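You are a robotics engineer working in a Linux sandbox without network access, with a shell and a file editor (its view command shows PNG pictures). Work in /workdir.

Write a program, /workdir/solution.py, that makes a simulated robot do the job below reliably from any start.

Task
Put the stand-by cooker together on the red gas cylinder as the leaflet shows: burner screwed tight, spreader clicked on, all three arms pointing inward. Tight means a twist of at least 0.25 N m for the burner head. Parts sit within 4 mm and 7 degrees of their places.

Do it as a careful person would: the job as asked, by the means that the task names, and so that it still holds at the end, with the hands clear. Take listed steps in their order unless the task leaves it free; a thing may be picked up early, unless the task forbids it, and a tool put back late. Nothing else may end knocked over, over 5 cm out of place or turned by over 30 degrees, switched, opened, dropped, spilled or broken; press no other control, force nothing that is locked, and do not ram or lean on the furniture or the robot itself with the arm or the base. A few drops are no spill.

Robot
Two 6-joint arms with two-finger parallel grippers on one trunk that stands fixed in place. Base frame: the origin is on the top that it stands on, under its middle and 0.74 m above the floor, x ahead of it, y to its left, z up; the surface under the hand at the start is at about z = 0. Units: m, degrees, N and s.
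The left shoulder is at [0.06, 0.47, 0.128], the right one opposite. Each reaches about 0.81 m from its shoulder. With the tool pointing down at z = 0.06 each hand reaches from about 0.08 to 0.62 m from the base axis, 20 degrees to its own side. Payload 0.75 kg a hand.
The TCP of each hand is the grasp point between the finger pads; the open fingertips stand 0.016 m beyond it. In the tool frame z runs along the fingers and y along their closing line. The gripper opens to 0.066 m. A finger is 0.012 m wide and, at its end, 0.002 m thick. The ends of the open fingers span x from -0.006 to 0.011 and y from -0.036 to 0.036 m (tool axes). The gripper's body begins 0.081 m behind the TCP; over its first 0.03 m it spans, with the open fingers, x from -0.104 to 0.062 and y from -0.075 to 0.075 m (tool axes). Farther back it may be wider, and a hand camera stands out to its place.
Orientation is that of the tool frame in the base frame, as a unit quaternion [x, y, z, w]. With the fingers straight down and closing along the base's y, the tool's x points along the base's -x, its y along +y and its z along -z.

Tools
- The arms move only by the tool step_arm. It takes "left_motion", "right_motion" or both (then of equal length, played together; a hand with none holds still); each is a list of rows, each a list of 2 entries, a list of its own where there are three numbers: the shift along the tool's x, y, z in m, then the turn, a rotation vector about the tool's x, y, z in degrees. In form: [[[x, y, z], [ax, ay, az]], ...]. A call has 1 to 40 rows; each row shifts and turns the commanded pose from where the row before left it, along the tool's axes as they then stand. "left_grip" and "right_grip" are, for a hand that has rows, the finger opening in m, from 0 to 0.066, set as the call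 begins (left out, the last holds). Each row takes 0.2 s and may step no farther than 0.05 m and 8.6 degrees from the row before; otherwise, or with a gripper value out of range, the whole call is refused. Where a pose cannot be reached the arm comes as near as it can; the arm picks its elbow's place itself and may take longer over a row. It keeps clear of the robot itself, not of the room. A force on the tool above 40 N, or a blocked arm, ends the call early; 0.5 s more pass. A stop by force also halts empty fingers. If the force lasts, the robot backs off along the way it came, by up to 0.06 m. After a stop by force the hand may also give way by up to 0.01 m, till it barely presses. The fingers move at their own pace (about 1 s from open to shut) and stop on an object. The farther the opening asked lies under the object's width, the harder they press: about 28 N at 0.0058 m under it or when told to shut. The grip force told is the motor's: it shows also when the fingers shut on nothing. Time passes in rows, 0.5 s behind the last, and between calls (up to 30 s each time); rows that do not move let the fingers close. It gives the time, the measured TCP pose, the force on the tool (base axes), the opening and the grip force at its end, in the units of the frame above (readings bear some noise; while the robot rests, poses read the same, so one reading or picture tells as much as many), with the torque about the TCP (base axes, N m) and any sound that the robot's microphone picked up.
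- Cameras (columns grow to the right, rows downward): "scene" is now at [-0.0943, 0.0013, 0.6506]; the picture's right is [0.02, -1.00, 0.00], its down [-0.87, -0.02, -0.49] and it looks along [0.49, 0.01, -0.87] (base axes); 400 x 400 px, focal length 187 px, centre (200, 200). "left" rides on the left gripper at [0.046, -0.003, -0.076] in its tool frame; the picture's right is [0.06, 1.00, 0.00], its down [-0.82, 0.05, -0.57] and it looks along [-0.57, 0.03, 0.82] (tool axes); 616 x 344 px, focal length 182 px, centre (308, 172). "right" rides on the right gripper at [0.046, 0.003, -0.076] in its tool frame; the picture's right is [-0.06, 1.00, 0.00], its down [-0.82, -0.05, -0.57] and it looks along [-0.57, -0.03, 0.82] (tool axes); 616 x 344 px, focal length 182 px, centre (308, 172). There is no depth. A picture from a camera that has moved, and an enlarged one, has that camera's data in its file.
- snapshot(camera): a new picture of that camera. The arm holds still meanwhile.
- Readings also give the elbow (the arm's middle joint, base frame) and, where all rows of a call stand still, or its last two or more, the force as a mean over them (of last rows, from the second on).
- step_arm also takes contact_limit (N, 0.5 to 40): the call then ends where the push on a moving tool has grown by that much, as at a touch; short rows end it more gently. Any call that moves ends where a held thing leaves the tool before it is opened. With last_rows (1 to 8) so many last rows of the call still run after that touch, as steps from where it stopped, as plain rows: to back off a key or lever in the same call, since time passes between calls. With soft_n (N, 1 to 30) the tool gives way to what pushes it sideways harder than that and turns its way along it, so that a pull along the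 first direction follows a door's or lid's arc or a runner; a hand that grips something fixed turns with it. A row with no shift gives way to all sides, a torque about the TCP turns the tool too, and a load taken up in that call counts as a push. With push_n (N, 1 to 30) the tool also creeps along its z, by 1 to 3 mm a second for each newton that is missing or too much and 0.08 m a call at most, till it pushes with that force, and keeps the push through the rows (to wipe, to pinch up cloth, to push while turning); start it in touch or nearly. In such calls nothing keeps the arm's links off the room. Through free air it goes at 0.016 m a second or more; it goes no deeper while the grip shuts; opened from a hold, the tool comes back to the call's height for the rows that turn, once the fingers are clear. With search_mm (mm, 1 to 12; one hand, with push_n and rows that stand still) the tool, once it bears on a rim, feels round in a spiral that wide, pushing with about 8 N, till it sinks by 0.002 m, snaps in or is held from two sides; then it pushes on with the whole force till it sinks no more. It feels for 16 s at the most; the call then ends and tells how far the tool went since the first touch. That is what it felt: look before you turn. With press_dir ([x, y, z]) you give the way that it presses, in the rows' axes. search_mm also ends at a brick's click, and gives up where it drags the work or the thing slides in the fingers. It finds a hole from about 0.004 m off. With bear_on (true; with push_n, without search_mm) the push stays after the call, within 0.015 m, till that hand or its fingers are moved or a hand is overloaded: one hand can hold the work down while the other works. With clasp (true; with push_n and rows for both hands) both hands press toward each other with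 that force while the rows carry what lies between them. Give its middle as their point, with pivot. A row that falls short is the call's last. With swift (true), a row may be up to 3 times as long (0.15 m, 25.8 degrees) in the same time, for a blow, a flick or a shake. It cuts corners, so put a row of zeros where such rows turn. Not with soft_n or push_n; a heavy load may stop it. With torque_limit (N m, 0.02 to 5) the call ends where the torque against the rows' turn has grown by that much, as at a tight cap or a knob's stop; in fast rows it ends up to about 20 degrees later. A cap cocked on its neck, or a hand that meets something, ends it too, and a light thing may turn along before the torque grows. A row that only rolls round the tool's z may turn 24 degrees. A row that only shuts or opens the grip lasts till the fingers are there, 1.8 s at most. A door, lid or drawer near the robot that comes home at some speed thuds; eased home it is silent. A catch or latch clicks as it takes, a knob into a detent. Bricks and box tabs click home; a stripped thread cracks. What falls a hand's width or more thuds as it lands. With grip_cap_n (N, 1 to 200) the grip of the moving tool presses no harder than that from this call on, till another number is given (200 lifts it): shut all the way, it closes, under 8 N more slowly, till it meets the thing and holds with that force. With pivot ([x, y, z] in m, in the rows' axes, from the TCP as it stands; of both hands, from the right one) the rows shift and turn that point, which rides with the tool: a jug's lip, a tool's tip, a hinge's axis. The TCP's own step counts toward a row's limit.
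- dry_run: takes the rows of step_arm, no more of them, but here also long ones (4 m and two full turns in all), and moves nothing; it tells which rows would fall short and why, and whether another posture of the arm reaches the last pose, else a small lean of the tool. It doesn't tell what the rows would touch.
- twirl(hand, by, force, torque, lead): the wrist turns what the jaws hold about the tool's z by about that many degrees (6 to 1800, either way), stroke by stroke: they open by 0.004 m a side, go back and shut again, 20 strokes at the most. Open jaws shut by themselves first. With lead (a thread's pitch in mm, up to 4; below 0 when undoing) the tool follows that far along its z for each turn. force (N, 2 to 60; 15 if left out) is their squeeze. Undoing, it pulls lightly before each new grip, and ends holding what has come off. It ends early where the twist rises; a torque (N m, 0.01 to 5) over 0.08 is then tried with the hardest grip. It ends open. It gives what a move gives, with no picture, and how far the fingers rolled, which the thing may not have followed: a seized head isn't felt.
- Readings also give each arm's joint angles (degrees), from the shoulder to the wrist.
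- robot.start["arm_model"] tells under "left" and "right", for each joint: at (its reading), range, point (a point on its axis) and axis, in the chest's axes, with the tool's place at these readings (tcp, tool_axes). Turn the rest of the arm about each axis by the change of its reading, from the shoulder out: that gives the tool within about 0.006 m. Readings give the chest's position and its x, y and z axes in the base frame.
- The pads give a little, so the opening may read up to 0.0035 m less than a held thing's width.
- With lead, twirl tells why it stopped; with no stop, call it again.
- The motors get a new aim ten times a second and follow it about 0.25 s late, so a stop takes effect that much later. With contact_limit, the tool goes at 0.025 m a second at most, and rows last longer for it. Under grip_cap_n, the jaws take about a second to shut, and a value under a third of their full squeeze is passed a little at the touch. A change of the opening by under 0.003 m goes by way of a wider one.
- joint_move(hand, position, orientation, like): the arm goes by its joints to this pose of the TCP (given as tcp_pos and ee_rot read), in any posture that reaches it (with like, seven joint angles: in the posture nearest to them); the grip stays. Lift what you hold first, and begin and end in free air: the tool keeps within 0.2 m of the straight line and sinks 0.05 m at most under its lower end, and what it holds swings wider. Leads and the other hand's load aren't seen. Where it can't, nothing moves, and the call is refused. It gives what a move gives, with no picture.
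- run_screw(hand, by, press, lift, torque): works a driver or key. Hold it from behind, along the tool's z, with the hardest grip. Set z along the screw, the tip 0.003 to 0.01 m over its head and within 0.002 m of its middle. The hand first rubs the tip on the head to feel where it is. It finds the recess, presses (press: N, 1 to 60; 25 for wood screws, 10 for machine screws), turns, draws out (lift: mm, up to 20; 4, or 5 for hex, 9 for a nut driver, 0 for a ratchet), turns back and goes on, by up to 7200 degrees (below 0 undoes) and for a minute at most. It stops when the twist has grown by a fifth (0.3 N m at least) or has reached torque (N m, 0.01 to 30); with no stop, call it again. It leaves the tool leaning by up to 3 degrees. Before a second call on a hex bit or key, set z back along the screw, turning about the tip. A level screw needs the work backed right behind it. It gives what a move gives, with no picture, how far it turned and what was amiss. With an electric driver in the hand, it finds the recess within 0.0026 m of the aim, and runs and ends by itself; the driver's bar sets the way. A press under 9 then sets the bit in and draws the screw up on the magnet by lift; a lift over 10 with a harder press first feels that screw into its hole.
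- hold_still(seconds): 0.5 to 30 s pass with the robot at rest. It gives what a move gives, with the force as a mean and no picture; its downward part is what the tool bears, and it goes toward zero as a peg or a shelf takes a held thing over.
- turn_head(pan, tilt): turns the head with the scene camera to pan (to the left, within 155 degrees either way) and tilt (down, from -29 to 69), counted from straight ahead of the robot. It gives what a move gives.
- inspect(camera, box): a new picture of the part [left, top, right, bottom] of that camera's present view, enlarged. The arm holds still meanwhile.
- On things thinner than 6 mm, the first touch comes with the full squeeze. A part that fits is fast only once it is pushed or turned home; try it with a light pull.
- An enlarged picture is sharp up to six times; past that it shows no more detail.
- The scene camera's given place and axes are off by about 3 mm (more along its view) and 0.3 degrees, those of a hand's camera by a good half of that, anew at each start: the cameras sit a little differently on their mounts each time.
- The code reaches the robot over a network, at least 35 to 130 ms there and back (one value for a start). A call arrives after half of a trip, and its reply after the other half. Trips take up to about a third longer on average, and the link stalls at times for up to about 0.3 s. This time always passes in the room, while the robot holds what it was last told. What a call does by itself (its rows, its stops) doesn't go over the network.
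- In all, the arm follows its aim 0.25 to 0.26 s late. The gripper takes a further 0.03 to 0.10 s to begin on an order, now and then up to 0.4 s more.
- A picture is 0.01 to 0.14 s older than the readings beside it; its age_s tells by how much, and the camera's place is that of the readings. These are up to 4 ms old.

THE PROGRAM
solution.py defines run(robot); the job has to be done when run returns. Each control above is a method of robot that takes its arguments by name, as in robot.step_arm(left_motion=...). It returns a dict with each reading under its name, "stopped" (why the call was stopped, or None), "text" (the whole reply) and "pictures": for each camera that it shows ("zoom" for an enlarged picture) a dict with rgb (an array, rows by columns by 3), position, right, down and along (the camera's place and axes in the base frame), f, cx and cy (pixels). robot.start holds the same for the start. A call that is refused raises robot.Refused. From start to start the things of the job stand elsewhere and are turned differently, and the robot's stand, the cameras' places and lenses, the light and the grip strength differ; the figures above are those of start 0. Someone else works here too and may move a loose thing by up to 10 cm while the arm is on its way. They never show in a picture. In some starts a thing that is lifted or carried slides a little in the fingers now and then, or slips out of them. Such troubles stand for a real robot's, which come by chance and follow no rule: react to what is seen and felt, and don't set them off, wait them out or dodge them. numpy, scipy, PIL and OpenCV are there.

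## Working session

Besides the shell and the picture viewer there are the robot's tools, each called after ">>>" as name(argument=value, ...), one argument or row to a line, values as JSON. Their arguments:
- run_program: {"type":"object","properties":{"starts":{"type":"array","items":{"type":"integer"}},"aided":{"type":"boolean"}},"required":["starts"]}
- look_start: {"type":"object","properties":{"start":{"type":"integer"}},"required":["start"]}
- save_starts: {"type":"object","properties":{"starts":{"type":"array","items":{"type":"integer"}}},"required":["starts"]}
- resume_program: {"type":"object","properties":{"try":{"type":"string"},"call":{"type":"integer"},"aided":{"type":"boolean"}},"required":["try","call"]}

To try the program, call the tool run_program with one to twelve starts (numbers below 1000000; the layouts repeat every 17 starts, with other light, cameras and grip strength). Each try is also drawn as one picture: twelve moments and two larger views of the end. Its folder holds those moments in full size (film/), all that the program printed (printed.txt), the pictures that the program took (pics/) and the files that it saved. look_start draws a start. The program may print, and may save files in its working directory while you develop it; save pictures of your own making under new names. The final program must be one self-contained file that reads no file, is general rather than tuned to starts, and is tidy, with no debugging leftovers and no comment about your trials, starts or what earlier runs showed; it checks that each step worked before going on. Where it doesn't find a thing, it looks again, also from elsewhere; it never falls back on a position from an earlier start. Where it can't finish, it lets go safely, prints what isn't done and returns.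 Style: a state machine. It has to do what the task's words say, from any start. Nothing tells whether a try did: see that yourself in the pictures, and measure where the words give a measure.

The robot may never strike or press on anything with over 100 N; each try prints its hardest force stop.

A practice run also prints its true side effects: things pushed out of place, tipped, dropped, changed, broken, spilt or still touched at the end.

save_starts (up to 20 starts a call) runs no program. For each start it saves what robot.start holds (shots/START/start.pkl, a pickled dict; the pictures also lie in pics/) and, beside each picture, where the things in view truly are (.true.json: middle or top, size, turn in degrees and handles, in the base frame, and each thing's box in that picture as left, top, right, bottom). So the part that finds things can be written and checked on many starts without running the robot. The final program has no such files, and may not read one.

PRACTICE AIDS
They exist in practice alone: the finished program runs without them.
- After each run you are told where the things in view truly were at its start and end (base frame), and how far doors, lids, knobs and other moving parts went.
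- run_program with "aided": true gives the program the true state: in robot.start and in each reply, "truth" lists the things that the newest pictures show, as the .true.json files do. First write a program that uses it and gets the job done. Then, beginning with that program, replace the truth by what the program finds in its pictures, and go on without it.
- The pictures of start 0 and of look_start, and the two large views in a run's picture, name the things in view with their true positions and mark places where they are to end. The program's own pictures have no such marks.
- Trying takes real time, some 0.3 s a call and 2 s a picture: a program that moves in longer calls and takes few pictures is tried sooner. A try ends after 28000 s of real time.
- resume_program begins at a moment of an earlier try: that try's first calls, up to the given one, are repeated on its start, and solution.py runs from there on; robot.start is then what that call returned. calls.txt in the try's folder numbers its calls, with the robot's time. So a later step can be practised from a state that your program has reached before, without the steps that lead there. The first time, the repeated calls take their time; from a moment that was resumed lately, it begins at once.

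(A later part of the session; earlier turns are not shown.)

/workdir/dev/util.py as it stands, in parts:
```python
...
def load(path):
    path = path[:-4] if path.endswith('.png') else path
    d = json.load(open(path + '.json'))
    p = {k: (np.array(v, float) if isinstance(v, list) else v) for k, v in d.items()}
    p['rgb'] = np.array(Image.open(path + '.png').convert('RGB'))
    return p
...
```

```bash
cd /workdir; cat dev/p4_fit.py dev/p5_kin.py
```

```text
# ---------------------------------------------------------------------------- fitting shapes to pictures

class Body:
    """Something with an uncertain pose T in the frame of its parent; doubt is in mm and degrees."""

    def __init__(self, shape, T, doubt=None, parent=None):
        self.shape, self.parent = shape, parent
        self.expect(T, doubt)

    def expect(self, T, doubt=None):
        self.T, self.prior = T.copy(), T.copy()
        self.doubt = None
        if doubt is not None:
            shifts, turns = (np.maximum(np.ones(3) * d, 1e-3) for d in doubt)
            self.doubt = np.r_[shifts * MM, turns * DEG]
        return self

    @property
    def world(self):
        return self.T if self.parent is None else self.parent.world @ self.T

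    @property
    def chain(self):
        return [self] + ([] if self.parent is None else self.parent.chain)

    @property
    def surprise(self):
        """The pose's departure from the expected one, in standard deviations."""
        D = inv(self.prior) @ self.T
        return np.r_[D[:3, 3], rotvec(D)] / self.doubt


def camera_pose(picture):
    T = pose(picture['position'])
    T[:3, :3] = Rotation.from_matrix(np.stack([picture[k] for k in ('right', 'down', 'along')], 1)).as_matrix()
    return T


def sample(image, pixels):
    """The image's values at pixel positions of any shape."""
    flat = (pixels.reshape(-1, 2) - 0.5).astype(np.float32)
    padded = np.vstack([flat, np.zeros((-len(flat) % 256, 2), np.float32)]).reshape(-1, 256, 2)
    values = cv2.remap(image, padded, None, cv2.INTER_LINEAR, borderMode=cv2.BORDER_CONSTANT)
    return values.reshape(len(padded) * 256, -1)[:len(flat)].reshape(pixels.shape[:-1] + (-1,))


class View:
    """A picture, and the body that carried its camera."""

    def __init__(self, picture, carrier, mount):
        self.rgb, self.f = picture['rgb'], picture['f']
        self.centre = np.array([picture['cx'], picture['cy']])
        self.size = np.array(self.rgb.shape[1::-1])
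        self.carrier, self.mount = carrier, mount
        self._slopes = {}

    @property
    def camera(self):
        return self.carrier.world @ self.mount

    def pixels(self, local):
        return self.centre + self.f * local[..., :2] / np.maximum(local[..., 2:], 1e-3)

    def project(self, points):
        return self.pixels(apply(inv(self.camera), points))

    def holds(self, pixels, border=3):
        return ((pixels > border) & (pixels < self.size - border)).all(-1)

    def on_plane(self, pixels, height):
        """Where the sight lines through pixels meet a level plane."""
        C = self.camera
        rays = np.concatenate([(pixels - self.centre) / self.f, np.ones_like(pixels[..., :1])], -1) @ C[:3, :3].T
        return C[:3, 3] + rays * (height - C[2, 3]) / np.minimum(rays[..., 2:], -1e-3)

    def contrast(self, pixels, normals, tones, blur=1.0):
        """How clear an edge with these normals is at these pixels: (0 to 1, steepness)."""
        if blur not in self._slopes:
            smooth = cv2.GaussianBlur(self.rgb.astype(np.float32), (0, 0), blur)
            self._slopes[blur] = (cv2.Sobel(smooth, -1, 1, 0, scale=blur / 8), cv2.Sobel(smooth, -1, 0, 1, scale=blur / 8),
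                                  cv2.GaussianBlur(smooth.mean(2), (0, 0), 2 * blur))
        gx, gy, light = (sample(image, pixels) for image in self._slopes[blur])
        nx, ny = normals[..., :1].astype(np.float32), normals[..., 1:].astype(np.float32)
        across = gx * nx + gy * ny
        steep = np.sqrt(dot(across, across))
        along = gx * ny - gy * nx
        clear = np.maximum(steep - 1.5 * np.sqrt(dot(along, along)) - 0.4, 0) / (light[..., 0] + 30)
        agrees = np.clip(1 - 2 * dot(across, tones.astype(np.float32)) / (steep + 1e-6), 0.3, 1)
        return agrees * clear / (clear + 0.03), steep

    def outline(self, body, others=()):
        """The rows of a body's outline that this camera sees, with other bodies in the way."""
        to_camera = inv(self.camera)
        rows = body.shape.outline(apply(inv(body.world), self.camera[:3, 3]))
        local = apply(to_camera @ body.world, rows[:, :3])
        seen = (local[:, 2] > 0.01) & self.holds(self.pixels(local), -40)
        for other in {body, *others}:
            if other.shape is not None and seen.any():
                seen[seen] = ~hidden(local[seen], apply(to_camera @ other.world, other.shape.triangles))
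        return rows[seen]

    def marks(self, T, rows):
        """Pixels, pixel normals and depths of outline rows when their body is at T."""
        T = inv(self.camera) @ T
        local = apply(T, rows[:, :3])
        return self.pixels(local), unit((rows[:, 3:6] @ T[:3, :3].T)[:, :2]), local[:, 2]

    def edges_near(self, pixels, normals, tones, reach):
        """Up to four edges across each mark: their offsets along its normal and their clearness."""
        stride = max(1.0, reach / 12)
        offsets = np.arange(-np.ceil(reach / stride) - 1, np.ceil(reach / stride) + 2) * stride
        clear, steep = self.contrast(pixels[:, None] + offsets[:, None] * normals[:, None], normals[:, None],
                                     tones[:, None], 1.0 if stride < 1.6 else 2.0)
        before, here, after = steep[:, :-2], steep[:, 1:-1], steep[:, 2:]
        clear = clear[:, 1:-1] * (here > before) * (here >= after) * self.holds(pixels)[:, None]
        peaks = offsets[1:-1] + stride * np.clip((after - before) / (2 * (2 * here - before - after) + 1e-6), -1, 1)
        best = np.argsort(-clear * np.exp(-(peaks / reach) ** 2), axis=1)[:, :4]
        return np.take_along_axis(peaks, best, 1), np.take_along_axis(clear, best, 1)

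    def match(self, body, others=(), slack=0.5 * MM):
        """The share of a body's visible outline that lies on edges, and how many marks are visible."""
        rows = self.outline(body, others)
        pixels, normals, depth = self.marks(body.world, rows)
        weights = rows[:, 9] * self.holds(pixels)
        if weights.sum() < 5:
            return 0.0, 0
        width = np.hypot(0.9, slack * self.f / depth)[:, None]
        offsets, clear = self.edges_near(pixels, normals, rows[:, 6:9], max(3.0, 2 * width.max()))
        return (np.minimum(2 * clear, 1) * np.exp(-0.5 * (offsets / width) ** 2)).max(1) @ weights / weights.sum(), weights.sum()


def fit(sightings, others=(), spreads=(4, 2, 1, 0.5), trust=1.0):
    """Moves the uncertain bodies and camera carriers till outlines lie on edges.

    sightings are (view, body) pairs; spreads tell, round by round, how far off (mm) an edge may be."""
    free = list(dict.fromkeys(b for view, body in sightings for b in body.chain + view.carrier.chain if b.doubt is not None))
    others = [*others, *(body for _, body in sightings)]
    for spread in spreads:
        found = []
        for view, body in sightings:
            rows = view.outline(body, others)
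            if len(rows) < 5:
                continue
            pixels, normals, depth = view.marks(body.world, rows)
            scale = MM * view.f / depth
            width = np.hypot(0.8, spread * scale)
            offsets, clear = view.edges_near(pixels, normals, rows[:, 6:9], max(3.0, 2.5 * np.median(width)))
            found.append((view, body, rows, normals, dot(pixels, normals)[:, None] + offsets, clear, width, np.hypot(1.0, 0.3 * scale)))
        for _ in range(4):
            doubts = np.concatenate([b.doubt for b in free])
            H, g = np.diag(doubts ** -2.0), -np.concatenate([b.surprise for b in free]) / doubts
            for view, body, rows, normals, targets, clear, width, noise in found:
                C, points = view.camera, apply(body.world, rows[:, :3])
                local = apply(inv(C), points)
                misses = targets - dot(view.pixels(local), normals)[:, None]
                votes = clear * np.exp(-0.5 * (misses / width[:, None]) ** 2)
                votes /= votes.sum(1, keepdims=True) + 0.2
                slope = np.c_[normals, -dot(normals, local[:, :2]) / local[:, 2]] * view.f / local[:, 2:] @ C[:3, :3].T
                J = np.zeros((len(rows), len(g)))
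                for k, b in enumerate(free):
                    sign = (b in body.chain) - (b in view.carrier.chain)
                    if sign:
                        W = b.world
                        J[:, 6 * k:6 * k + 6] = sign * np.c_[slope @ W[:3, :3], np.cross(points - W[:3, 3], slope) @ W[:3, :3]]
                weights = trust * rows[:, 9] / (noise * np.maximum(noise, width))
                H += J.T @ (J * (weights * votes.sum(1))[:, None])
                g += J.T @ (weights * dot(votes, misses))
            step = np.linalg.solve(H, g).reshape(-1, 6)
            for b, d in zip(free, step):
                b.T = b.T @ pose(d[:3], d[3:])


def scan(view, rows, poses, blur, marks=160):
    """How well outline rows lie on edges at each of many poses of their body."""
    rows = rows[::1 + len(rows) // marks]
    scores = []
    for T in np.array_split(inv(view.camera) @ poses, 1 + len(poses) // 2000):
        R = np.swapaxes(T[:, :3, :3], 1, 2)
        pixels = view.pixels(rows[:, :3] @ R + T[:, None, :3, 3])
        scores.append(view.contrast(pixels, unit(rows[:, 3:6] @ R[..., :2]), rows[:, 6:9], blur)[0] @ rows[:, 9])
    return np.concatenate(scores) / rows[:, 9].sum()


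def leaders(scores, places, apart, count):
    """Indices of the best scores whose places lie apart."""
    chosen = []
    for i in np.argsort(-scores)[:400]:
        if all(np.linalg.norm(places[i] - places[j]) > apart for j in chosen):
            chosen.append(i)
            if len(chosen) == count:
                break
    return chosen


def grid(*ranges):
    """All combinations of values within +-reach at a step, for (reach, step) pairs."""
    return np.array(list(itertools.product(*(np.arange(-round(reach / step), round(reach / step) + 1) * step for reach, step in ranges))))


def orient(view, body, others=(), reach=8.0):
    """Finds how a hand's camera is truly turned, to within reach degrees, from a body that it sees."""
    hand, C, rows = view.carrier, view.camera, view.outline(body, others)
    if len(rows) < 20:
        return 0.0
    step = max(3 / view.f / DEG, reach / 10)
    swings = grid((reach, step), (reach, step), (0.6 * reach, 2 * step))
    P = np.tile(np.eye(4), (len(swings), 1, 1))
    P[:, :3, :3] = Rotation.from_rotvec(swings * DEG).as_matrix()
    P = C @ aligning(UP, apply(inv(C) @ body.world, rows[:, :3].mean(0))) @ P
    P = P @ inv(P[len(P) // 2])
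    scores = scan(view, rows, P @ body.world, 2.0)
    start, doubt, body.doubt, results = hand.T, body.doubt, None, []
    for i in leaders(scores, swings * [1, 1, 0.5], 2 * step, 4):
        hand.T = inv(P[i]) @ start
        fit([(view, body)], others, (5, 3, 2, 1.5, 1, 0.5))
        results.append((view.match(body, others)[0], hand.T))
    body.doubt = doubt
    score, hand.T = max(results, key=lambda result: result[0])
    return score


# ---------------------------------------------------------------------------- arm kinematics

def turns(axis, degrees):
    """Rotation matrices about one axis for an array of angles."""
    c, s = np.cos(np.asarray(degrees) * DEG), np.sin(np.asarray(degrees) * DEG)
    k = 'xyz'.index(axis)
    i, j = (k + 1) % 3, (k + 2) % 3
    R = np.zeros(c.shape + (3, 3))
    R[..., k, k], R[..., i, i], R[..., j, j], R[..., j, i], R[..., i, j] = 1, c, c, s, -s
    return R


def downward(yaw=0.0, lean=0.0):
    """Fingers down, the camera's back toward the heading yaw; a lean swings the fingertips that way."""
    return turn('z', yaw) @ turn('y', 180 - lean)


class Linkage:
    """One arm's six joints (degrees): waist, shoulder, elbow, forearm roll, wrist pitch, wrist roll."""

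    def __init__(self, model, chest):
        points = np.array(model['point'])
        self.limits = np.array(model['range'])[[0, 1, 3, 4, 5, 6]]
        self.shoulder = points[1] + chest
        self.side = np.sign(model['axis'][0][2])
        upper = points[3] - points[1]
        self.upper, self.fore = np.linalg.norm(upper), np.linalg.norm(points[5] - points[3])
        self.tool = np.linalg.norm(model['tcp'] - points[5])
        self.crook = angle(upper, UP) * np.sign(model['at'][1] + 11) - model['at'][1]

    def links(self, q):
        """Elbow, wrist and tool pose for joint angles (or for rows of them)."""
        q = np.moveaxis(np.asarray(q, float), -1, 0)
        waist = turns('z', self.side * q[0])
        elbow = self.shoulder + (waist @ turns('y', q[1] + self.crook))[..., 2] * self.upper
        forearm = waist @ turns('y', q[1] + q[2] - 90)
        wrist = elbow + forearm[..., 0] * self.fore
        T = np.zeros(q[0].shape + (4, 4))
        T[..., :3, :3] = forearm @ turns('x', self.side * q[3]) @ turns('y', q[4]) @ turns('x', self.side * q[5]) @ turns('y', 90)
        T[..., :3, 3], T[..., 3, 3] = wrist + T[..., :3, 2] * self.tool, 1
        return elbow, wrist, T

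    def forward(self, q):
        return self.links(q)[2]

    def inverse(self, T):
        """Joint angles (elbow up, wrist bent down) for tool poses; out of reach, the elbow gets under its limit."""
        d = T[..., :3, 3] - T[..., :3, 2] * self.tool - self.shoulder
        out, far = np.hypot(d[..., 0], d[..., 1]), np.linalg.norm(d, axis=-1)
        cos = (far ** 2 - self.upper ** 2 - self.fore ** 2) / (2 * self.upper * self.fore)
        bend = np.arccos(np.clip(cos, -1, 1))
        waist = np.arctan2(d[..., 1], d[..., 0]) / DEG
        shoulder = (np.arctan2(out, d[..., 2]) - np.arctan2(self.fore * np.sin(bend), self.upper + self.fore * np.cos(bend))) / DEG - self.crook
        elbow = bend / DEG + self.crook
        W = np.swapaxes(turns('z', waist) @ turns('y', shoulder + elbow - 90), -1, -2) @ T[..., :3, :3] @ turns('y', -90)
        return np.stack([self.side * waist, shoulder, elbow - 1000 * np.maximum(cos - 1, 0),
                         self.side * np.arctan2(W[..., 1, 0], -W[..., 2, 0]) / DEG, np.arccos(np.clip(W[..., 0, 0], -1, 1)) / DEG,
                         self.side * np.arctan2(W[..., 0, 1], W[..., 0, 2]) / DEG], -1)
```

```bash
cd /workdir; cat dev/p6_hand.py dev/x0.py
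```

```text
# ---------------------------------------------------------------------------- the hands

class Setback(Exception):
    """A step did not go as it should."""


def zoom_box(pixels, size, margin=6):
    """The part of a picture, of the picture's proportions, that takes in these pixels."""
    low, high = np.clip(pixels.min(0) - margin, 0, size), np.clip(pixels.max(0) + margin, 0, size)
    span = size * np.clip(((high - low) / size).max(), 1 / 6, 1)
    corner = np.clip((low + high - span) / 2, 0, size - span)
    return [int(round(v)) for v in (*corner, *(corner + span))]


class Hand:
    """One arm with its gripper and camera.  Poses are true ones; joint angles are as they are read."""

    TRIM_DOUBT = np.array([1.5, 1.0, 1.0, 2.5, 2.0, 3.5, 1.0, 1.0, 2.0, 3.0, 3.0, 1.0])
    PARK = np.array([5.0, -37, 102, 0, 114, 5])

    def __init__(self, robot, name):
        self.robot, self.name, self.reply = robot, name, robot.start
        self.linkage = Linkage(robot.start['arm_model'][name], robot.start['chest position'])
        self.aim = self.reading
        self.trim = np.zeros(12)  # joint offsets (degrees), shifts of tool and base (mm)
        self.lags = np.outer([-1, 1], [0.2, 0.5, 0.4, 0.2, 0.25, 0.2])  # aim less reading, going down and up
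        self.picture = robot.start['pictures'][name]
        self.mount = self.read_mount = inv(self.reading) @ camera_pose(self.picture)
        self.held = None

    def value(self, key):
        return self.reply[f'{self.name}_{key}']

    @property
    def reading(self):
        return pose(self.value('tcp_pos'), Rotation.from_quat(self.value('ee_rot')).as_rotvec())

    @property
    def joints(self):
        return self.linkage.inverse(self.reading)

    @property
    def pose(self):
        return self.pose_at(self.joints)

    def pose_at(self, q, trim=None):
        trim = self.trim if trim is None else trim
        return pose(trim[9:] * MM) @ self.linkage.forward(q + trim[:6]) @ pose(trim[6:9] * MM)

    def joints_for(self, T):
        return self.linkage.inverse(pose(-self.trim[9:] * MM) @ T @ pose(-self.trim[6:9] * MM)) - self.trim[:6]

    # ---- seeing

    def view(self, points=None):
        """A new picture, enlarged round the points if some are given."""
        if points is None:
            picture = self.picture = self.robot.snapshot(camera=self.name)['pictures'][self.name]
        else:
            whole = View(self.picture, Body(None, self.pose), self.mount)
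            picture = self.robot.inspect(camera=self.name, box=zoom_box(whole.project(points), whole.size))['pictures']['zoom']
        q = self.linkage.inverse(camera_pose(picture) @ inv(self.read_mount))
        view = View(picture, Body(make_fingers(self.value('width')), self.pose_at(q)), self.mount)
        view.joints = q
        return view

    def find_mount(self, pictures):
        """Finds from the open fingers' edges how the camera sits on the hand."""
        fingers = Body(make_fingers(self.value('width')), np.eye(4), (2, 0.1))
        fit([(View(picture, Body(None, np.eye(4)), self.read_mount), fingers) for picture in pictures], spreads=(3, 2, 1.5, 1, 0.5, 0.3))
        self.mount = inv(fingers.T) @ self.read_mount

    def learn(self, fixes, centre):
        """Fits the trim to (joint angles, true pose) pairs, got by looking at a point; gives the worst miss there."""
        def misses(trim):
            errors = [self.pose_at(q, trim) @ inv(T) for q, T in fixes]
            return np.array([np.r_[(apply(E, centre) - centre) / MM, rotvec(E) / DEG / 0.3] for E in errors])

        self.trim = least_squares(lambda trim: np.r_[trim / self.TRIM_DOUBT, misses(trim).ravel()], self.trim).x
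        return np.abs(misses(self.trim)).max()

    # ---- moving

    def call(self, control, **arguments):
        self.reply = getattr(self.robot, control)(**arguments)
        return self.reply

    def play(self, aims, grip=None, **options):
        """Commands these poses, a row each; tells why the arm stopped early, if it did."""
        if grip is not None:
            options[f'{self.name}_grip'] = grip
        for first in range(0, len(aims), 40):
            rows = []
            for T in aims[first:first + 40]:
                D = inv(self.aim) @ T
                rows.append([D[:3, 3].tolist(), (rotvec(D) / DEG).tolist()])
                self.aim = T
            stopped = self.call('step_arm', **{f'{self.name}_motion': rows}, **options)['stopped']
            if stopped or 'push_n' in options:
                self.aim = self.reading
                return stopped
        return None

    def aims_along(self, route, stride):
        """Commanded poses, evenly paced and easing in and out, along joint waypoints."""
        route = np.array([self.linkage.inverse(self.aim), *route])
        fine = np.vstack([route[:1], *(np.linspace(a, b, 41)[1:] for a, b in zip(route, route[1:]))])
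        tools = self.linkage.forward(fine)
        turned = Rotation.from_matrix(np.swapaxes(tools[:-1, :3, :3], 1, 2) @ tools[1:, :3, :3]).magnitude() / DEG
        shifted = np.linalg.norm(np.diff(tools[:, :3, 3], axis=0), axis=1)
        effort = np.r_[0, np.cumsum(np.maximum(shifted / stride, turned / 7.5) + 1e-9)]
        count = int(np.ceil(effort[-1])) + 1
        paces = np.cumsum(np.r_[0.5, np.ones(count - 2), 0.5]) * effort[-1] / (count - 1)
        return self.linkage.forward(np.array([np.interp(paces, effort, column) for column in fine.T]).T)

    def follow(self, route, stride=0.035, grip=None):
        stopped = self.play(self.aims_along(route, stride), grip)
        if stopped:
            raise Setback(f'the {self.name} hand was stopped: {stopped}')

    def line(self, T, stride=0.012):
        """Moves the tool straight to a pose."""
        start = self.pose_at(self.linkage.inverse(self.aim))
        self.follow([self.joints_for(between(start, T, s)) for s in np.linspace(0, 1, 7)[1:]], stride)

    def step(self, T, rows=2, **options):
        """A short move that leads each joint by the lag that its friction was last seen to cause."""
        before, goal = self.joints, self.joints_for(T)
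        way = np.where(np.abs(goal - before) < 0.06, 0, np.sign(goal - before))
        lead = np.choose(way.astype(int) + 1, [self.lags[0], self.lags.mean(0), self.lags[1]])
        start, end = self.aim, self.linkage.forward(goal + lead)
        rows = max(rows, int(max(np.array(gap(start, end)) / (0.008, 4))) + 1)
        stopped = self.play([between(start, end, (k + 1) / rows) for k in range(rows)] + [end], **options)
        after = self.joints
        for j in np.nonzero(way * (not stopped))[0]:
            side, moved = int(way[j] > 0), (after[j] - before[j]) * way[j] > 0.05
            change = goal[j] - after[j] if moved else way[j] * np.clip(abs(goal[j] - after[j]), 0.06, 0.2)
            self.lags[side, j] = np.clip(self.lags[side, j] + 0.8 * change, -1.8, 1.8)
        return stopped

    def settle(self, T, within=0.7 * MM, point=(0, 0, 0), tries=6):
        """Brings a point of the tool to where it is at pose T; gives the miss that remains."""
        for _ in range(tries):
            self.step(T)
            miss = np.linalg.norm(apply(self.pose, point) - apply(T, point))
            if miss < within:
                break
        return miss

    def rest(self, rows=3, **options):
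        return self.play([self.aim] * rows, **options)

    def grip(self, width):
        self.rest(1, grip=width)
        return self.value('width')

    def resync(self):
        """Sets the commanded pose outright, as it isn't known exactly after a touch."""
        self.call('joint_move', hand=self.name, position=self.aim[:3, 3].tolist(),
                  orientation=Rotation.from_matrix(self.aim[:3, :3]).as_quat().tolist(), like=list(self.value('joint angles')))

import pickle, sys
np.set_printoptions(precision=2, suppress=True, linewidth=160)
LOG = None
def log(*a):
    global LOG
    if LOG is None: LOG = open('log.txt', 'w')
    print(*a, file=LOG, flush=True)
def v6(T): return np.r_[T[:3, 3] / MM, rotvec(T) / DEG]
def truths(r, name): return [t for t in r['truth'] if t['name'] == name]
def brief(h):
    r = h.reply
    t = r['text']; extra = [l for l in t.split('\n') if not any(l.startswith(k) for k in ('t:', 'left_', 'right_', 'chest', 'head pan', 'left joints', 'right joints'))]
    return f"t={r['t']} p={h.pose[:3,3]/MM} F={h.value('ft_force')} M={h.value('moment')} w={h.value('width')} g={h.value('gripper_force')} {r['stopped'] or ''} {extra}"
NV = [0]
def show(view, bodies, name=''):
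    im = cv2.resize(view.rgb, None, fx=1.5, fy=1.5, interpolation=cv2.INTER_CUBIC)
    for i, b in enumerate(bodies):
        rows = view.outline(b, [*bodies, view.carrier])
        for p in view.marks(b.world, rows)[0]:
            q = p * 1.5 - 0.5
            if np.abs(q).max() < 1e4: cv2.circle(im, (int(q[0] * 16), int(q[1] * 16)), 14, [(0, 255, 0), (0, 255, 255), (255, 0, 255), (255, 255, 0)][i % 4], -1, cv2.LINE_AA, 4)
    NV[0] += 1
    cv2.imwrite(f'v{NV[0]:03d}_{name}.jpg', im[..., ::-1], [cv2.IMWRITE_JPEG_QUALITY, 88])
def corners(body): return apply(body.world, body.shape.triangles.reshape(-1, 3))
def calibrate(h, cyl):
    c = cyl.T[:3, 3] + [0, 0, 0.14]
    az = heading(c - h.linkage.shoulder)
    fixes, pics = [], [h.picture]
    views = []
    for roll, lean, back, z in ((0, 25, 0.07, 0.28), (70, 10, 0.06, 0.27), (-70, 10, 0.06, 0.27), (0, 55, 0.12, 0.22)):
        T = pose([c[0] - back * np.cos(az * DEG), c[1] - back * np.sin(az * DEG), z]) @ downward(az, lean) @ turn('z', roll)
        h.follow([h.joints_for(T)]); h.rest(4)
        views.append(h.view()); pics.append(h.picture)
    h.find_mount(pics); log('mount', v6(h.mount @ inv(h.read_mount)))
    for v in views:
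        v.mount = h.mount; v.carrier.expect(h.pose_at(v.joints), (10, 4))
        s = orient(v, cyl, [v.carrier]); fixes.append((v.joints, v.carrier.T)); m = h.learn(fixes, c)
        log('calib', round(s, 2), round(m, 2), h.trim)
DATA = []
def local(h, bodies, focus, spreads=(4, 2, 1, 0.5, 0.3), name='', whole=True, others=(), trust=0.15):
    h.rest(4)
    views = ([h.view()] if whole else []) + [h.view(f) for f in focus]
    for b in bodies:
        if getattr(b, 'held', False): b.parent = views[-1].carrier
    fit([(v, b) for v in views for b in bodies], [views[0].carrier, *others], spreads, trust)
    for b in bodies: log('  fit', name, v6(b.T), 'moved', v6(inv(b.prior) @ b.T), [np.round(v.match(b, [*bodies, v.carrier]), 2).tolist() for v in views])
    for v in views: show(v, bodies, name)
    DATA.append((h.name, name, h.value('width'), [(dict(rgb=cv2.imencode('.png', v.rgb)[1], f=v.f, cx=v.centre[0], cy=v.centre[1]), v.joints, v.carrier.T, v.mount) for v in views], [(getattr(b, 'kind', ''), getattr(b, 'held', False), b.world) for b in bodies]))
    pickle.dump(DATA, open('data.pkl', 'wb'))
    return [views[-1].match(b, [*bodies, views[-1].carrier])[0] for b in bodies]
def descend(h, T, n, point=(0, 0, 0), **kw):
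    A = h.pose; d = apply(A, point)[2] - apply(T, point)[2]
    for k in range(n):
        G = shift(z=d * (1 - (k + 1) / n)) @ T
        q0 = h.joints; st = h.step(G, **kw); log('   step', (apply(h.pose, point) - apply(G, point)) / MM, h.value('ft_force'), 'want', h.joints_for(G) - q0, 'got', h.joints - q0, 'lag', h.linkage.inverse(h.aim) - h.joints, (st or '')[:60])
        if st: return st
def truth_now(robot, name, cams=('scene', 'left', 'right')):
    for c in cams:
        t = truths(robot.snapshot(camera=c), name)
        if t: return t
    return truths(robot.start, name)
def pick(h, kind, shape, where, grasp, opening, doubt, lift, back=0.06):
    for attempt in range(3):
        b = Body(shape, where(), doubt); b.kind = kind
        G = b.T @ grasp
        if attempt == 0: h.follow([h.joints_for(pose([*G[:2, 3], 0.25]) @ downward(heading(G[:3, 3] - h.linkage.shoulder), 15))], grip=opening)
        h.follow([h.joints_for(G @ shift(z=-back))], grip=opening)
        if local(h, [b], [corners(b)], name=kind)[0] < 0.3: continue
        G = b.T @ grasp
        h.line(G @ shift(z=-0.025)); b.expect(b.T, doubt)
        if local(h, [b], [corners(b)], name=kind + '_near', whole=False, spreads=(2, 1, .5, .3))[0] < 0.3: continue
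        G = b.T @ grasp
        [h.step(G @ shift(z=-d)) for d in (0.016, 0.008, 0)]; b.expect(b.T, doubt)
        if local(h, [b], [corners(b)], name=kind + '_at', whole=False, spreads=(2, 1, .5, .3))[0] < 0.3: continue
        h.grip(0); log('shut', brief(h))
        b.expect(inv(h.pose) @ b.T, (2, 1.5)); b.held = True; b.parent = Body(None, h.pose)
        local(h, [b], [corners(b)], name=kind + '_gripped', whole=False, spreads=(2, 1, .5, .3))
        h.line(shift(z=lift) @ h.pose_at(h.linkage.inverse(h.aim)), 0.012); b.parent = Body(None, h.pose); b.expect(b.T, (2, 1.5))
        local(h, [b], [corners(b)], name=kind + '_lifted', whole=False, spreads=(2, 1, .5, .3)); log(brief(h))
        return b
    raise Setback('pick')
```

```bash
cd /workdir; cat dev/x1.py dev/x2.py dev/all.py dev/util.py dev/mont.py dev/build.sh; cat shots/15/pics/000_scene.true.json | python3 -c "
import json,sys
for t in json.load(sys.stdin): print(t)" 2>/dev/null || ls shots/15/pics
```

```text
def run(robot):
    L, R = Hand(robot, 'left'), Hand(robot, 'right')
    R.follow([R.PARK]); L.follow([L.PARK]); robot.turn_head(pan=8, tilt=55)
    def cylinder():
        t = truth_now(robot, 'small gas cylinder')[0]
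        return shift(*t['centre'][:2]) @ turn('z', t['yaw'] + 90)
    def where(name):
        t = truth_now(robot, name)[0]; return shift(*t['centre'][:2], t['foot_top_z'][0])
    cyl = Body(make_cylinder(), cylinder()); cyl.kind = 'cyl'
    calibrate(L, cyl)
    h = L
    azc = heading(cyl.T[:3, 3] - h.linkage.shoulder)
    def azof(name): return heading(where(name)[:3, 3] - h.linkage.shoulder)
    flat = ((5, 5, 2), (0.4, 0.4, 0))
    az = azof('wind shield')
    sh = pick(h, 'shield', make_shield(), lambda: where('wind shield') @ turn('z', az), shift(-0.055, 0, 0.036) @ downward(90), 0.024, flat, 0.05)
    h.line(shift(z=0.16) @ h.pose, 0.03)
    part = sh
    place = lambda z: cyl.T @ shift(z=z) @ turn('z', azc - heading(cyl.T[:3, 0])) @ inv(part.T)
    h.follow([h.joints_for(place(0.235))]); sh.parent = Body(None, h.pose)
    cyl.expect(cylinder(), (2, 0.5))
    local(h, [sh, cyl], [apply(cyl.T, [[0.02, 0.02, 0.16], [-0.02, -0.02, 0.235]])], name='over')
    descend(h, place(0.184), 5, sh.T[:3, 3])
    local(h, [sh, cyl], [apply(cyl.T, [[0.02, 0.02, 0.17], [-0.02, -0.02, 0.19]])], name='hover', spreads=(1, .5, .3))
    log('settle', h.settle(place(0.182), 0.5 * MM, sh.T[:3, 3]) / MM)
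    descend(h, place(0.172), 4, sh.T[:3, 3]); sh.expect(sh.T, (2, 2))
    local(h, [sh, cyl], [apply(cyl.T, [[0.02, 0.02, 0.17], [-0.02, -0.02, 0.19]])], name='in', spreads=(2, 1, .5, .3))
    descend(h, place(0.159), 4, sh.T[:3, 3])
    h.grip(0.02); log(brief(h))
    h.line(shift(z=0.05) @ h.pose)
    sh = Body(sh.shape, shift(z=0.158), (1, 0.5), cyl); sh.kind = 'shield'
    local(h, [sh, cyl], [apply(cyl.T, [[0.02, 0.02, 0.16], [-0.02, -0.02, 0.19]])], name='done')
    log(truth_now(robot, 'wind shield')); sh.expect(sh.T)
    az = azof('burner head')
    part = hd = pick(h, 'head', make_head(), lambda: where('burner head') @ turn('z', az), shift(0, 0, 0.053) @ downward(0), 0.066, flat, 0.05)
    h.line(shift(z=0.16) @ h.pose, 0.03)
    h.follow([h.joints_for(place(0.23))]); hd.parent = Body(None, h.pose)
    cyl.expect(cylinder(), (2, 0.5))
    local(h, [hd, cyl, sh], [apply(cyl.T, [[0.02, 0.02, 0.16], [-0.02, -0.02, 0.19]])], name='over')
    descend(h, place(0.183), 6, hd.T[:3, 3])
    local(h, [hd, cyl, sh], [], name='hover', spreads=(1, .5, .3))
    log('settle', h.settle(place(0.181), 0.5 * MM, hd.T[:3, 3]) / MM)
    foot = lambda: apply(inv(cyl.T) @ h.pose, part.T[:3, 3]) / MM
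    descend(h, place(0.166), 5, hd.T[:3, 3]); log('foot', foot(), truth_now(robot, 'burner head'))
    if foot()[2] > 172: h.rest(10, push_n=8, search_mm=4); log('search', brief(h), 'foot', foot())
    h.grip(0.066)
    level = 0.167
    def roll(to, step=20, **kw):
        q = h.linkage.inverse(h.aim); n = int(np.ceil(abs(to - q[5]) / step))
        return h.play([h.aim @ turn('z', h.linkage.side * (to - q[5]) * (k + 1) / n) for k in range(n)], **kw)
    side = h.linkage.side
    def state():
        s = robot.snapshot(camera='left'); return [(t['centre'], t['yaw']) for n in ('burner head', 'small gas cylinder', 'wind shield') for t in truths(s, n)]
    for k in range(9):
        roll(-150 * side)
        hd = Body(hd.shape, shift(z=level), ((0.5, 0.5, 2), 0.2), cyl); hd.kind = 'head'; cyl.expect(cyl.T, (2, 0.3))
        local(h, [cyl, sh, hd], [], name='twirl', spreads=(2, 1, .5))
        G = pose(apply(hd.world, [0, 0, 0]) * [1, 1, 0] + [0, 0, level + 0.05]) @ downward(heading(-h.pose[:3, 0]))
        log('settle', h.settle(G, 0.8 * MM) / MM)
        h.grip(0); log('shut', brief(h)); q0 = h.joints[5]
        for to in (-90, -30, 30, 90, 150):
            st = roll(to * side, 15, torque_limit=0.2); log('roll', round((h.joints[5] - q0) * side, 1), brief(h)[:330])
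            if st: break
        level -= 0.0015 * (h.joints[5] - q0) * side / 360
        log(state(), level)
        if st:
            for j in range(14):
                h.play([h.aim @ turn('z', 2)] + [h.aim @ turn('z', 2)] * 3); log('tight', round((h.joints[5] - q0) * side, 2), round((h.linkage.inverse(h.aim)[5] - q0) * side, 2), brief(h)[:200], state() if j % 2 else '')
            break
        h.grip(0.066)
    h.aim = h.reading; h.grip(0.066); h.line(shift(z=0.04) @ h.pose); h.view()
    az = azof('flame spreader')
    part = sp = pick(h, 'spreader', make_spreader(), lambda: where('flame spreader') @ turn('z', az), shift(0, 0, 0.0185) @ downward(0), 0.06, flat, 0.05)
    h.line(shift(z=0.18) @ h.pose, 0.03)
    h.follow([h.joints_for(place(0.26))]); sp.parent = Body(None, h.pose)
    hd = Body(hd.shape, shift(z=0.160), ((0.3, 0.3, 2), 0.2), cyl); hd.kind = 'head'; cyl.expect(cylinder(), (2, 0.5))
    local(h, [sp, cyl, sh, hd], [corners(hd)], name='over')
    descend(h, place(0.227), 6, sp.T[:3, 3])
    local(h, [sp, cyl, sh, hd], [corners(hd)], name='hover', spreads=(1, .5, .3))
    log('settle', h.settle(place(0.226), 0.5 * MM, sp.T[:3, 3]) / MM)
    descend(h, place(0.215), 4, sp.T[:3, 3]); log('foot', foot())
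    for f in (10, 14, 18, 22):
        h.rest(6, push_n=f); log('push', f, brief(h), 'foot', foot())
    h.grip(0.06); h.line(shift(z=0.04) @ h.pose); h.view()
    log(truth_now(robot, 'flame spreader'))
    h.follow([h.PARK])
    h = R
    cyl.expect(cylinder()); calibrate(R, cyl)
    arms = sorted(truths(robot.start, 'pot support arm'), key=lambda t: t['centre'][0])
    def armpose(t): return shift(*t['centre'][:2], 0.015) @ turn('z', t['yaw'] + 180) @ shift(-0.0185)
    for t, k, grasp in ((arms[0], 0, shift(z=0.075) @ downward(-90, 40)), (arms[1], 2, shift(z=0.068) @ downward(0, 0))):
        part = pick(h, 'arm', make_arm(), lambda: armpose(t), grasp, 0.028, ((3, 3, 2), (1.5, 1.5, 3)), 0.055, back=0.075)
        socket = lambda z: cyl.T @ turn('z', 120 * k) @ shift(0.075, 0, z) @ turn('z', 180)
        place = lambda z: socket(z) @ inv(part.T)
        h.line(shift(z=0.12) @ h.pose, 0.03)
        h.follow([h.joints_for(shift(0, -0.08) @ place(0.19)), h.joints_for(place(0.18))]); part.parent = Body(None, h.pose); cyl.expect(cylinder(), (2, 0.5))
        focus = lambda: [apply(socket(0.158), [[0.02, 0.02, -0.02], [-0.02, -0.02, 0.04], [0.02, -0.02, 0], [-0.02, 0.02, 0]])]
        local(h, [part, cyl, sh], focus(), name='over')
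        descend(h, place(0.162), 4, part.T[:3, 3]); part.expect(part.T, (1, 1))
        local(h, [part, cyl, sh], focus(), name='hover', spreads=(1, .5, .3))
        foot = lambda: v6(inv(socket(0.158)) @ h.pose @ part.T)
        log('settle', h.settle(place(0.161), 0.4 * MM, part.T[:3, 3]) / MM, foot())
        descend(h, place(0.155), 3, part.T[:3, 3]); part.expect(part.T, (2, 2))
        local(h, [part, cyl, sh], focus(), name='touch', spreads=(2, 1, .5, .3)); log(foot())
        if foot()[2] > -2:
            h.rest(10, push_n=8, search_mm=3, press_dir=(inv(h.aim)[:3, :3] @ -UP).tolist()); log('search', brief(h), 'foot', foot())
        else: descend(h, place(0.128), 7, part.T[:3, 3], contact_limit=12)
        part.expect(part.T, (2, 2)); local(h, [part, cyl, sh], focus(), name='pushed', spreads=(3, 2, 1, .5, .3)); log(foot())
        log(truths(robot.snapshot(camera='right'), 'pot support arm'), cylinder()[:3, 3])
        h.grip(0.028); h.line(h.pose @ shift(z=-0.06)); h.view()
        log(truths(robot.snapshot(camera='right'), 'pot support arm'))
        h.follow([h.joints_for(pose([0.2, -0.15, 0.3]) @ downward(60, 30))])
def run(robot):
    L, R = Hand(robot, 'left'), Hand(robot, 'right')
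    R.follow([R.PARK]); L.follow([L.PARK]); robot.turn_head(pan=8, tilt=55)
    def cylinder():
        t = truth_now(robot, 'small gas cylinder')[0]
        return shift(*t['centre'][:2]) @ turn('z', t['yaw'] + 90)
    cyl = Body(make_cylinder(), cylinder()); cyl.kind = 'cyl'
    h = R; calibrate(h, cyl); lags = h.lags.copy()
    arms = sorted(truths(robot.start, 'pot support arm'), key=lambda t: t['centre'][0])
    def armpose(t): return shift(*t['centre'][:2], 0.015) @ turn('z', t['yaw'] + 180) @ shift(-0.0185)
    for t, k, grasp, back in ((arms[0], 0, shift(z=0.075) @ downward(-90, 40), 0.07), (arms[1], 2, shift(z=0.068) @ downward(0, 0), 0.075)):
        part = pick(h, 'arm', make_arm(), lambda: armpose(t), grasp, 0.028, ((3, 3, 2), (1.5, 1.5, 3)), 0.055, back=back)
        socket = lambda z: cyl.T @ turn('z', 120 * k) @ shift(0.075, 0, z) @ turn('z', 180)
        place = lambda z, o=(0, 0): socket(z) @ shift(o[0] * MM, o[1] * MM) @ inv(part.T)
        h.line(shift(z=0.12) @ h.pose, 0.03)
        h.follow([h.joints_for(shift(0, -0.06) @ place(0.19)), h.joints_for(place(0.18))]); part.parent = Body(None, h.pose); cyl.expect(cylinder(), (2, 0.5))
        focus = lambda: [apply(socket(0.158), [[0.02, 0.02, -0.02], [-0.02, -0.02, 0.04], [0.02, -0.02, 0], [-0.02, 0.02, 0]])]
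        foot = lambda: v6(inv(socket(0.158)) @ h.pose @ part.T)
        for o in ((0, 0), (2, 0), (0, -2), (-2, 2), (0, 0)):
            log('=== offset', o); h.lags = lags.copy(); part.parent = Body(None, h.pose); part.expect(part.T, (2, 2)); cyl.expect(cyl.T, (2, 0.5))
            local(h, [part, cyl], focus(), name='over')
            descend(h, place(0.162, o), 4, part.T[:3, 3]); part.expect(part.T, (1, 1))
            local(h, [part, cyl], focus(), name='hover', spreads=(1, .5, .3), whole=False)
            log('settle', h.settle(place(0.161, o), 0.4 * MM, part.T[:3, 3]) / MM, foot())
            descend(h, place(0.155, o), 3, part.T[:3, 3]); part.expect(part.T, (2, 2))
            local(h, [part, cyl], focus(), name='touch', spreads=(2, 1, .5, .3), whole=False); log('touch', foot())
            if foot()[2] > -2:
                h.rest(10, push_n=8, search_mm=4, press_dir=(inv(h.aim)[:3, :3] @ -UP).tolist()); log('search', brief(h), 'foot', foot())
            else: descend(h, place(0.128), 7, part.T[:3, 3], contact_limit=12)
            part.expect(part.T, (2, 2)); local(h, [part, cyl], focus(), name='pushed', spreads=(3, 2, 1, .5, .3)); log('end', foot())
            log([(t['centre'], t['yaw'], t['tilt']) for n in ('pot support arm', 'small gas cylinder') for t in truths(robot.snapshot(camera='right'), n)])
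            h.line(shift(z=0.182 - apply(h.pose, part.T[:3, 3])[2]) @ h.pose, 0.006); h.resync()
        descend(h, place(0.162), 4, part.T[:3, 3]); h.settle(place(0.161), 0.4 * MM, part.T[:3, 3])
        h.rest(10, push_n=8, search_mm=4, press_dir=(inv(h.aim)[:3, :3] @ -UP).tolist()); log('search', brief(h), 'foot', foot())
        h.grip(0.028); h.line(h.pose @ shift(z=-0.07)); h.view(); h.resync()
        log(truths(robot.snapshot(camera='right'), 'pot support arm'))
        h.follow([h.joints_for(pose([0.2, -0.15, 0.3]) @ downward(60, 30))])
import sys; sys.path.insert(0,'/workdir/dev')
from util import *
from util import grid as gridpic
import glob as _g
for _f in sorted(_g.glob('/workdir/dev/p[0-9]*_*.py')): exec(compile(open(_f).read(),_f,'exec'))
def readpose(r, h):
    T = np.eye(4); T[:3, :3] = Rotation.from_quat(r[h + '_ee_rot']).as_matrix(); T[:3, 3] = r[h + '_tcp_pos']; return T
def start(n): return pickle.load(open(f'/workdir/shots/{n}/start.pkl','rb'))
def tune(make,D,keys,S,sweeps=4,delta=0.5,others=lambda v:(),spreads=(1,.5)):
    for it in range(sweeps):
        for v,b,w in S: b.shape=make(D,b)
        for v,b,w in S: fit([(v,b)],others(v),spreads=spreads)
        def sc(D):
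            t=0;n=0
            for v,b,w in S:
                b.shape=make(D,b); rows=v.outline(b,others(v)); px,nr,dp=v.marks(b.world,rows)
                o,c=v.edges_near(px,nr,rows[:,6:9],4.)
                wt=rows[:,9]*v.holds(px)
                t+=w*((c*np.exp(-.5*(o/np.hypot(.8,.3*MM*v.f/dp)[:,None])**2)).max(1)@wt)/wt.sum(); n+=w
            return t/n
        s0=sc(D)
        for k in keys:
            d=delta
            a,c=sc({**D,k:D[k]-d}),sc({**D,k:D[k]+d})
            den=a+c-2*s0
            x=np.clip((a-c)/(2*den),-2,2) if den<0 else 2*np.sign(c-a)
            s1=sc({**D,k:D[k]+x*d})
            if s1>s0: D[k]+=x*d; s0=s1
        print(round(s0,4),{k:round(float(D[k]),2) for k in keys},flush=True)
    for v,b,w in S: b.shape=make(D,b)
import json, numpy as np, cv2, glob, pickle
from PIL import Image
np.set_printoptions(precision=4, suppress=True, linewidth=170)
def load(path):
    path = path[:-4] if path.endswith('.png') else path
    d = json.load(open(path + '.json'))
    p = {k: (np.array(v, float) if isinstance(v, list) else v) for k, v in d.items()}
    p['rgb'] = np.array(Image.open(path + '.png').convert('RGB'))
    return p
def grid(path, box, k, out='/tmp/g.png', step=10):
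    im = np.array(Image.open(path).convert('RGB'))
    x0, y0, x1, y1 = box
    c = cv2.resize(im[y0:y1, x0:x1], None, fx=k, fy=k, interpolation=cv2.INTER_CUBIC)
    c = np.clip((c / 255.) ** 0.75 * 255, 0, 255).astype(np.uint8)
    for x in range(x0 - x0 % step + step, x1, step):
        cv2.line(c, ((x - x0) * k, 0), ((x - x0) * k, 6), (0, 255, 255), 1)
        if x % (2 * step) == 0: cv2.putText(c, str(x), ((x - x0) * k - 10, 18), 0, 0.35, (0, 255, 255))
    for y in range(y0 - y0 % step + step, y1, step):
        cv2.line(c, (0, (y - y0) * k), (6, (y - y0) * k), (0, 255, 255), 1)
        if y % (2 * step) == 0: cv2.putText(c, str(y), (8, (y - y0) * k + 4), 0, 0.35, (0, 255, 255))
    if out: Image.fromarray(c).save(out)
    return c
def draw(view, bodies, others=(), k=2, crop=True, pad=25, size=None):
    im = view.rgb
    pts = []
    for i, b in enumerate(bodies):
        rows = view.outline(b, list(others) + list(bodies))
        pts.append(view.marks(b.world, rows)[0])
    allp = np.vstack(pts); allp = allp[view.holds(allp, 0)]
    x0, y0, x1, y1 = 0, 0, im.shape[1], im.shape[0]
    if crop and len(allp):
        x0, y0 = np.maximum(allp.min(0) - pad, 0).astype(int); x1, y1 = np.minimum(allp.max(0) + pad, view.size).astype(int)
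    if size: k = min(size[0] / (x1 - x0), size[1] / (y1 - y0))
    c = cv2.resize(im[y0:y1, x0:x1], (int((x1 - x0) * k), int((y1 - y0) * k)), interpolation=cv2.INTER_CUBIC)
    c = np.clip((c / 255.) ** 0.8 * 255, 0, 255).astype(np.uint8)
    for i, P in enumerate(pts):
        for p in P:
            q = (p - [x0, y0]) * k - 0.5
            if np.abs(q).max() < 1e4: cv2.circle(c, (int(q[0] * 16), int(q[1] * 16)), 14, [(0, 255, 0), (0, 255, 255), (255, 0, 255), (255, 255, 0)][i % 4], -1, cv2.LINE_AA, 4)
    return c
def sheet(ims, out='/tmp/g.png', width=1600):
    rows = [[]]
    for im in ims:
        if rows[-1] and sum(i.shape[1] + 4 for i in rows[-1]) + im.shape[1] > width: rows.append([])
        rows[-1].append(im)
    H = sum(max(i.shape[0] for i in r) + 4 for r in rows); Wd = max(sum(i.shape[1] + 4 for i in r) for r in rows)
    W = np.zeros((H, Wd, 3), np.uint8); y = 0
    for r in rows:
        x = 0
        for im in r: W[y:y + im.shape[0], x:x + im.shape[1]] = im; x += im.shape[1] + 4
        y += max(i.shape[0] for i in r) + 4
    Image.fromarray(W).save(out)
def label(im, s):
    im = np.ascontiguousarray(im)
    cv2.putText(im, s, (3, 13), 0, 0.42, (0, 0, 0), 3); cv2.putText(im, s, (3, 13), 0, 0.42, (255, 255, 0), 1); return im
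import sys,glob
from PIL import Image, ImageDraw
def mont(files,out,cols=3,scale=1.0):
    ims=[Image.open(f).convert('RGB') for f in files]
    w=int(max(i.width for i in ims)*scale);h=int(max(i.height for i in ims)*scale)
    rows=(len(ims)+cols-1)//cols
    W=Image.new('RGB',(w*cols,h*rows))
    for k,(im,f) in enumerate(zip(ims,files)):
        im=im.resize((int(im.width*scale),int(im.height*scale)),Image.LANCZOS)
        ImageDraw.Draw(im).text((3,3),f.split('/')[-1][:-4],fill=(255,255,0))
        W.paste(im,((k%cols)*w,(k//cols)*h))
    W.save(out)
if __name__=='__main__':
    mont(sys.argv[4:],sys.argv[1],int(sys.argv[2]),float(sys.argv[3]))
#!/bin/bash
cd /workdir; cat dev/p[0-9]*_*.py "$@" > solution.py; python3 -c "import ast;ast.parse(open('solution.py').read())"
time_s
things
```

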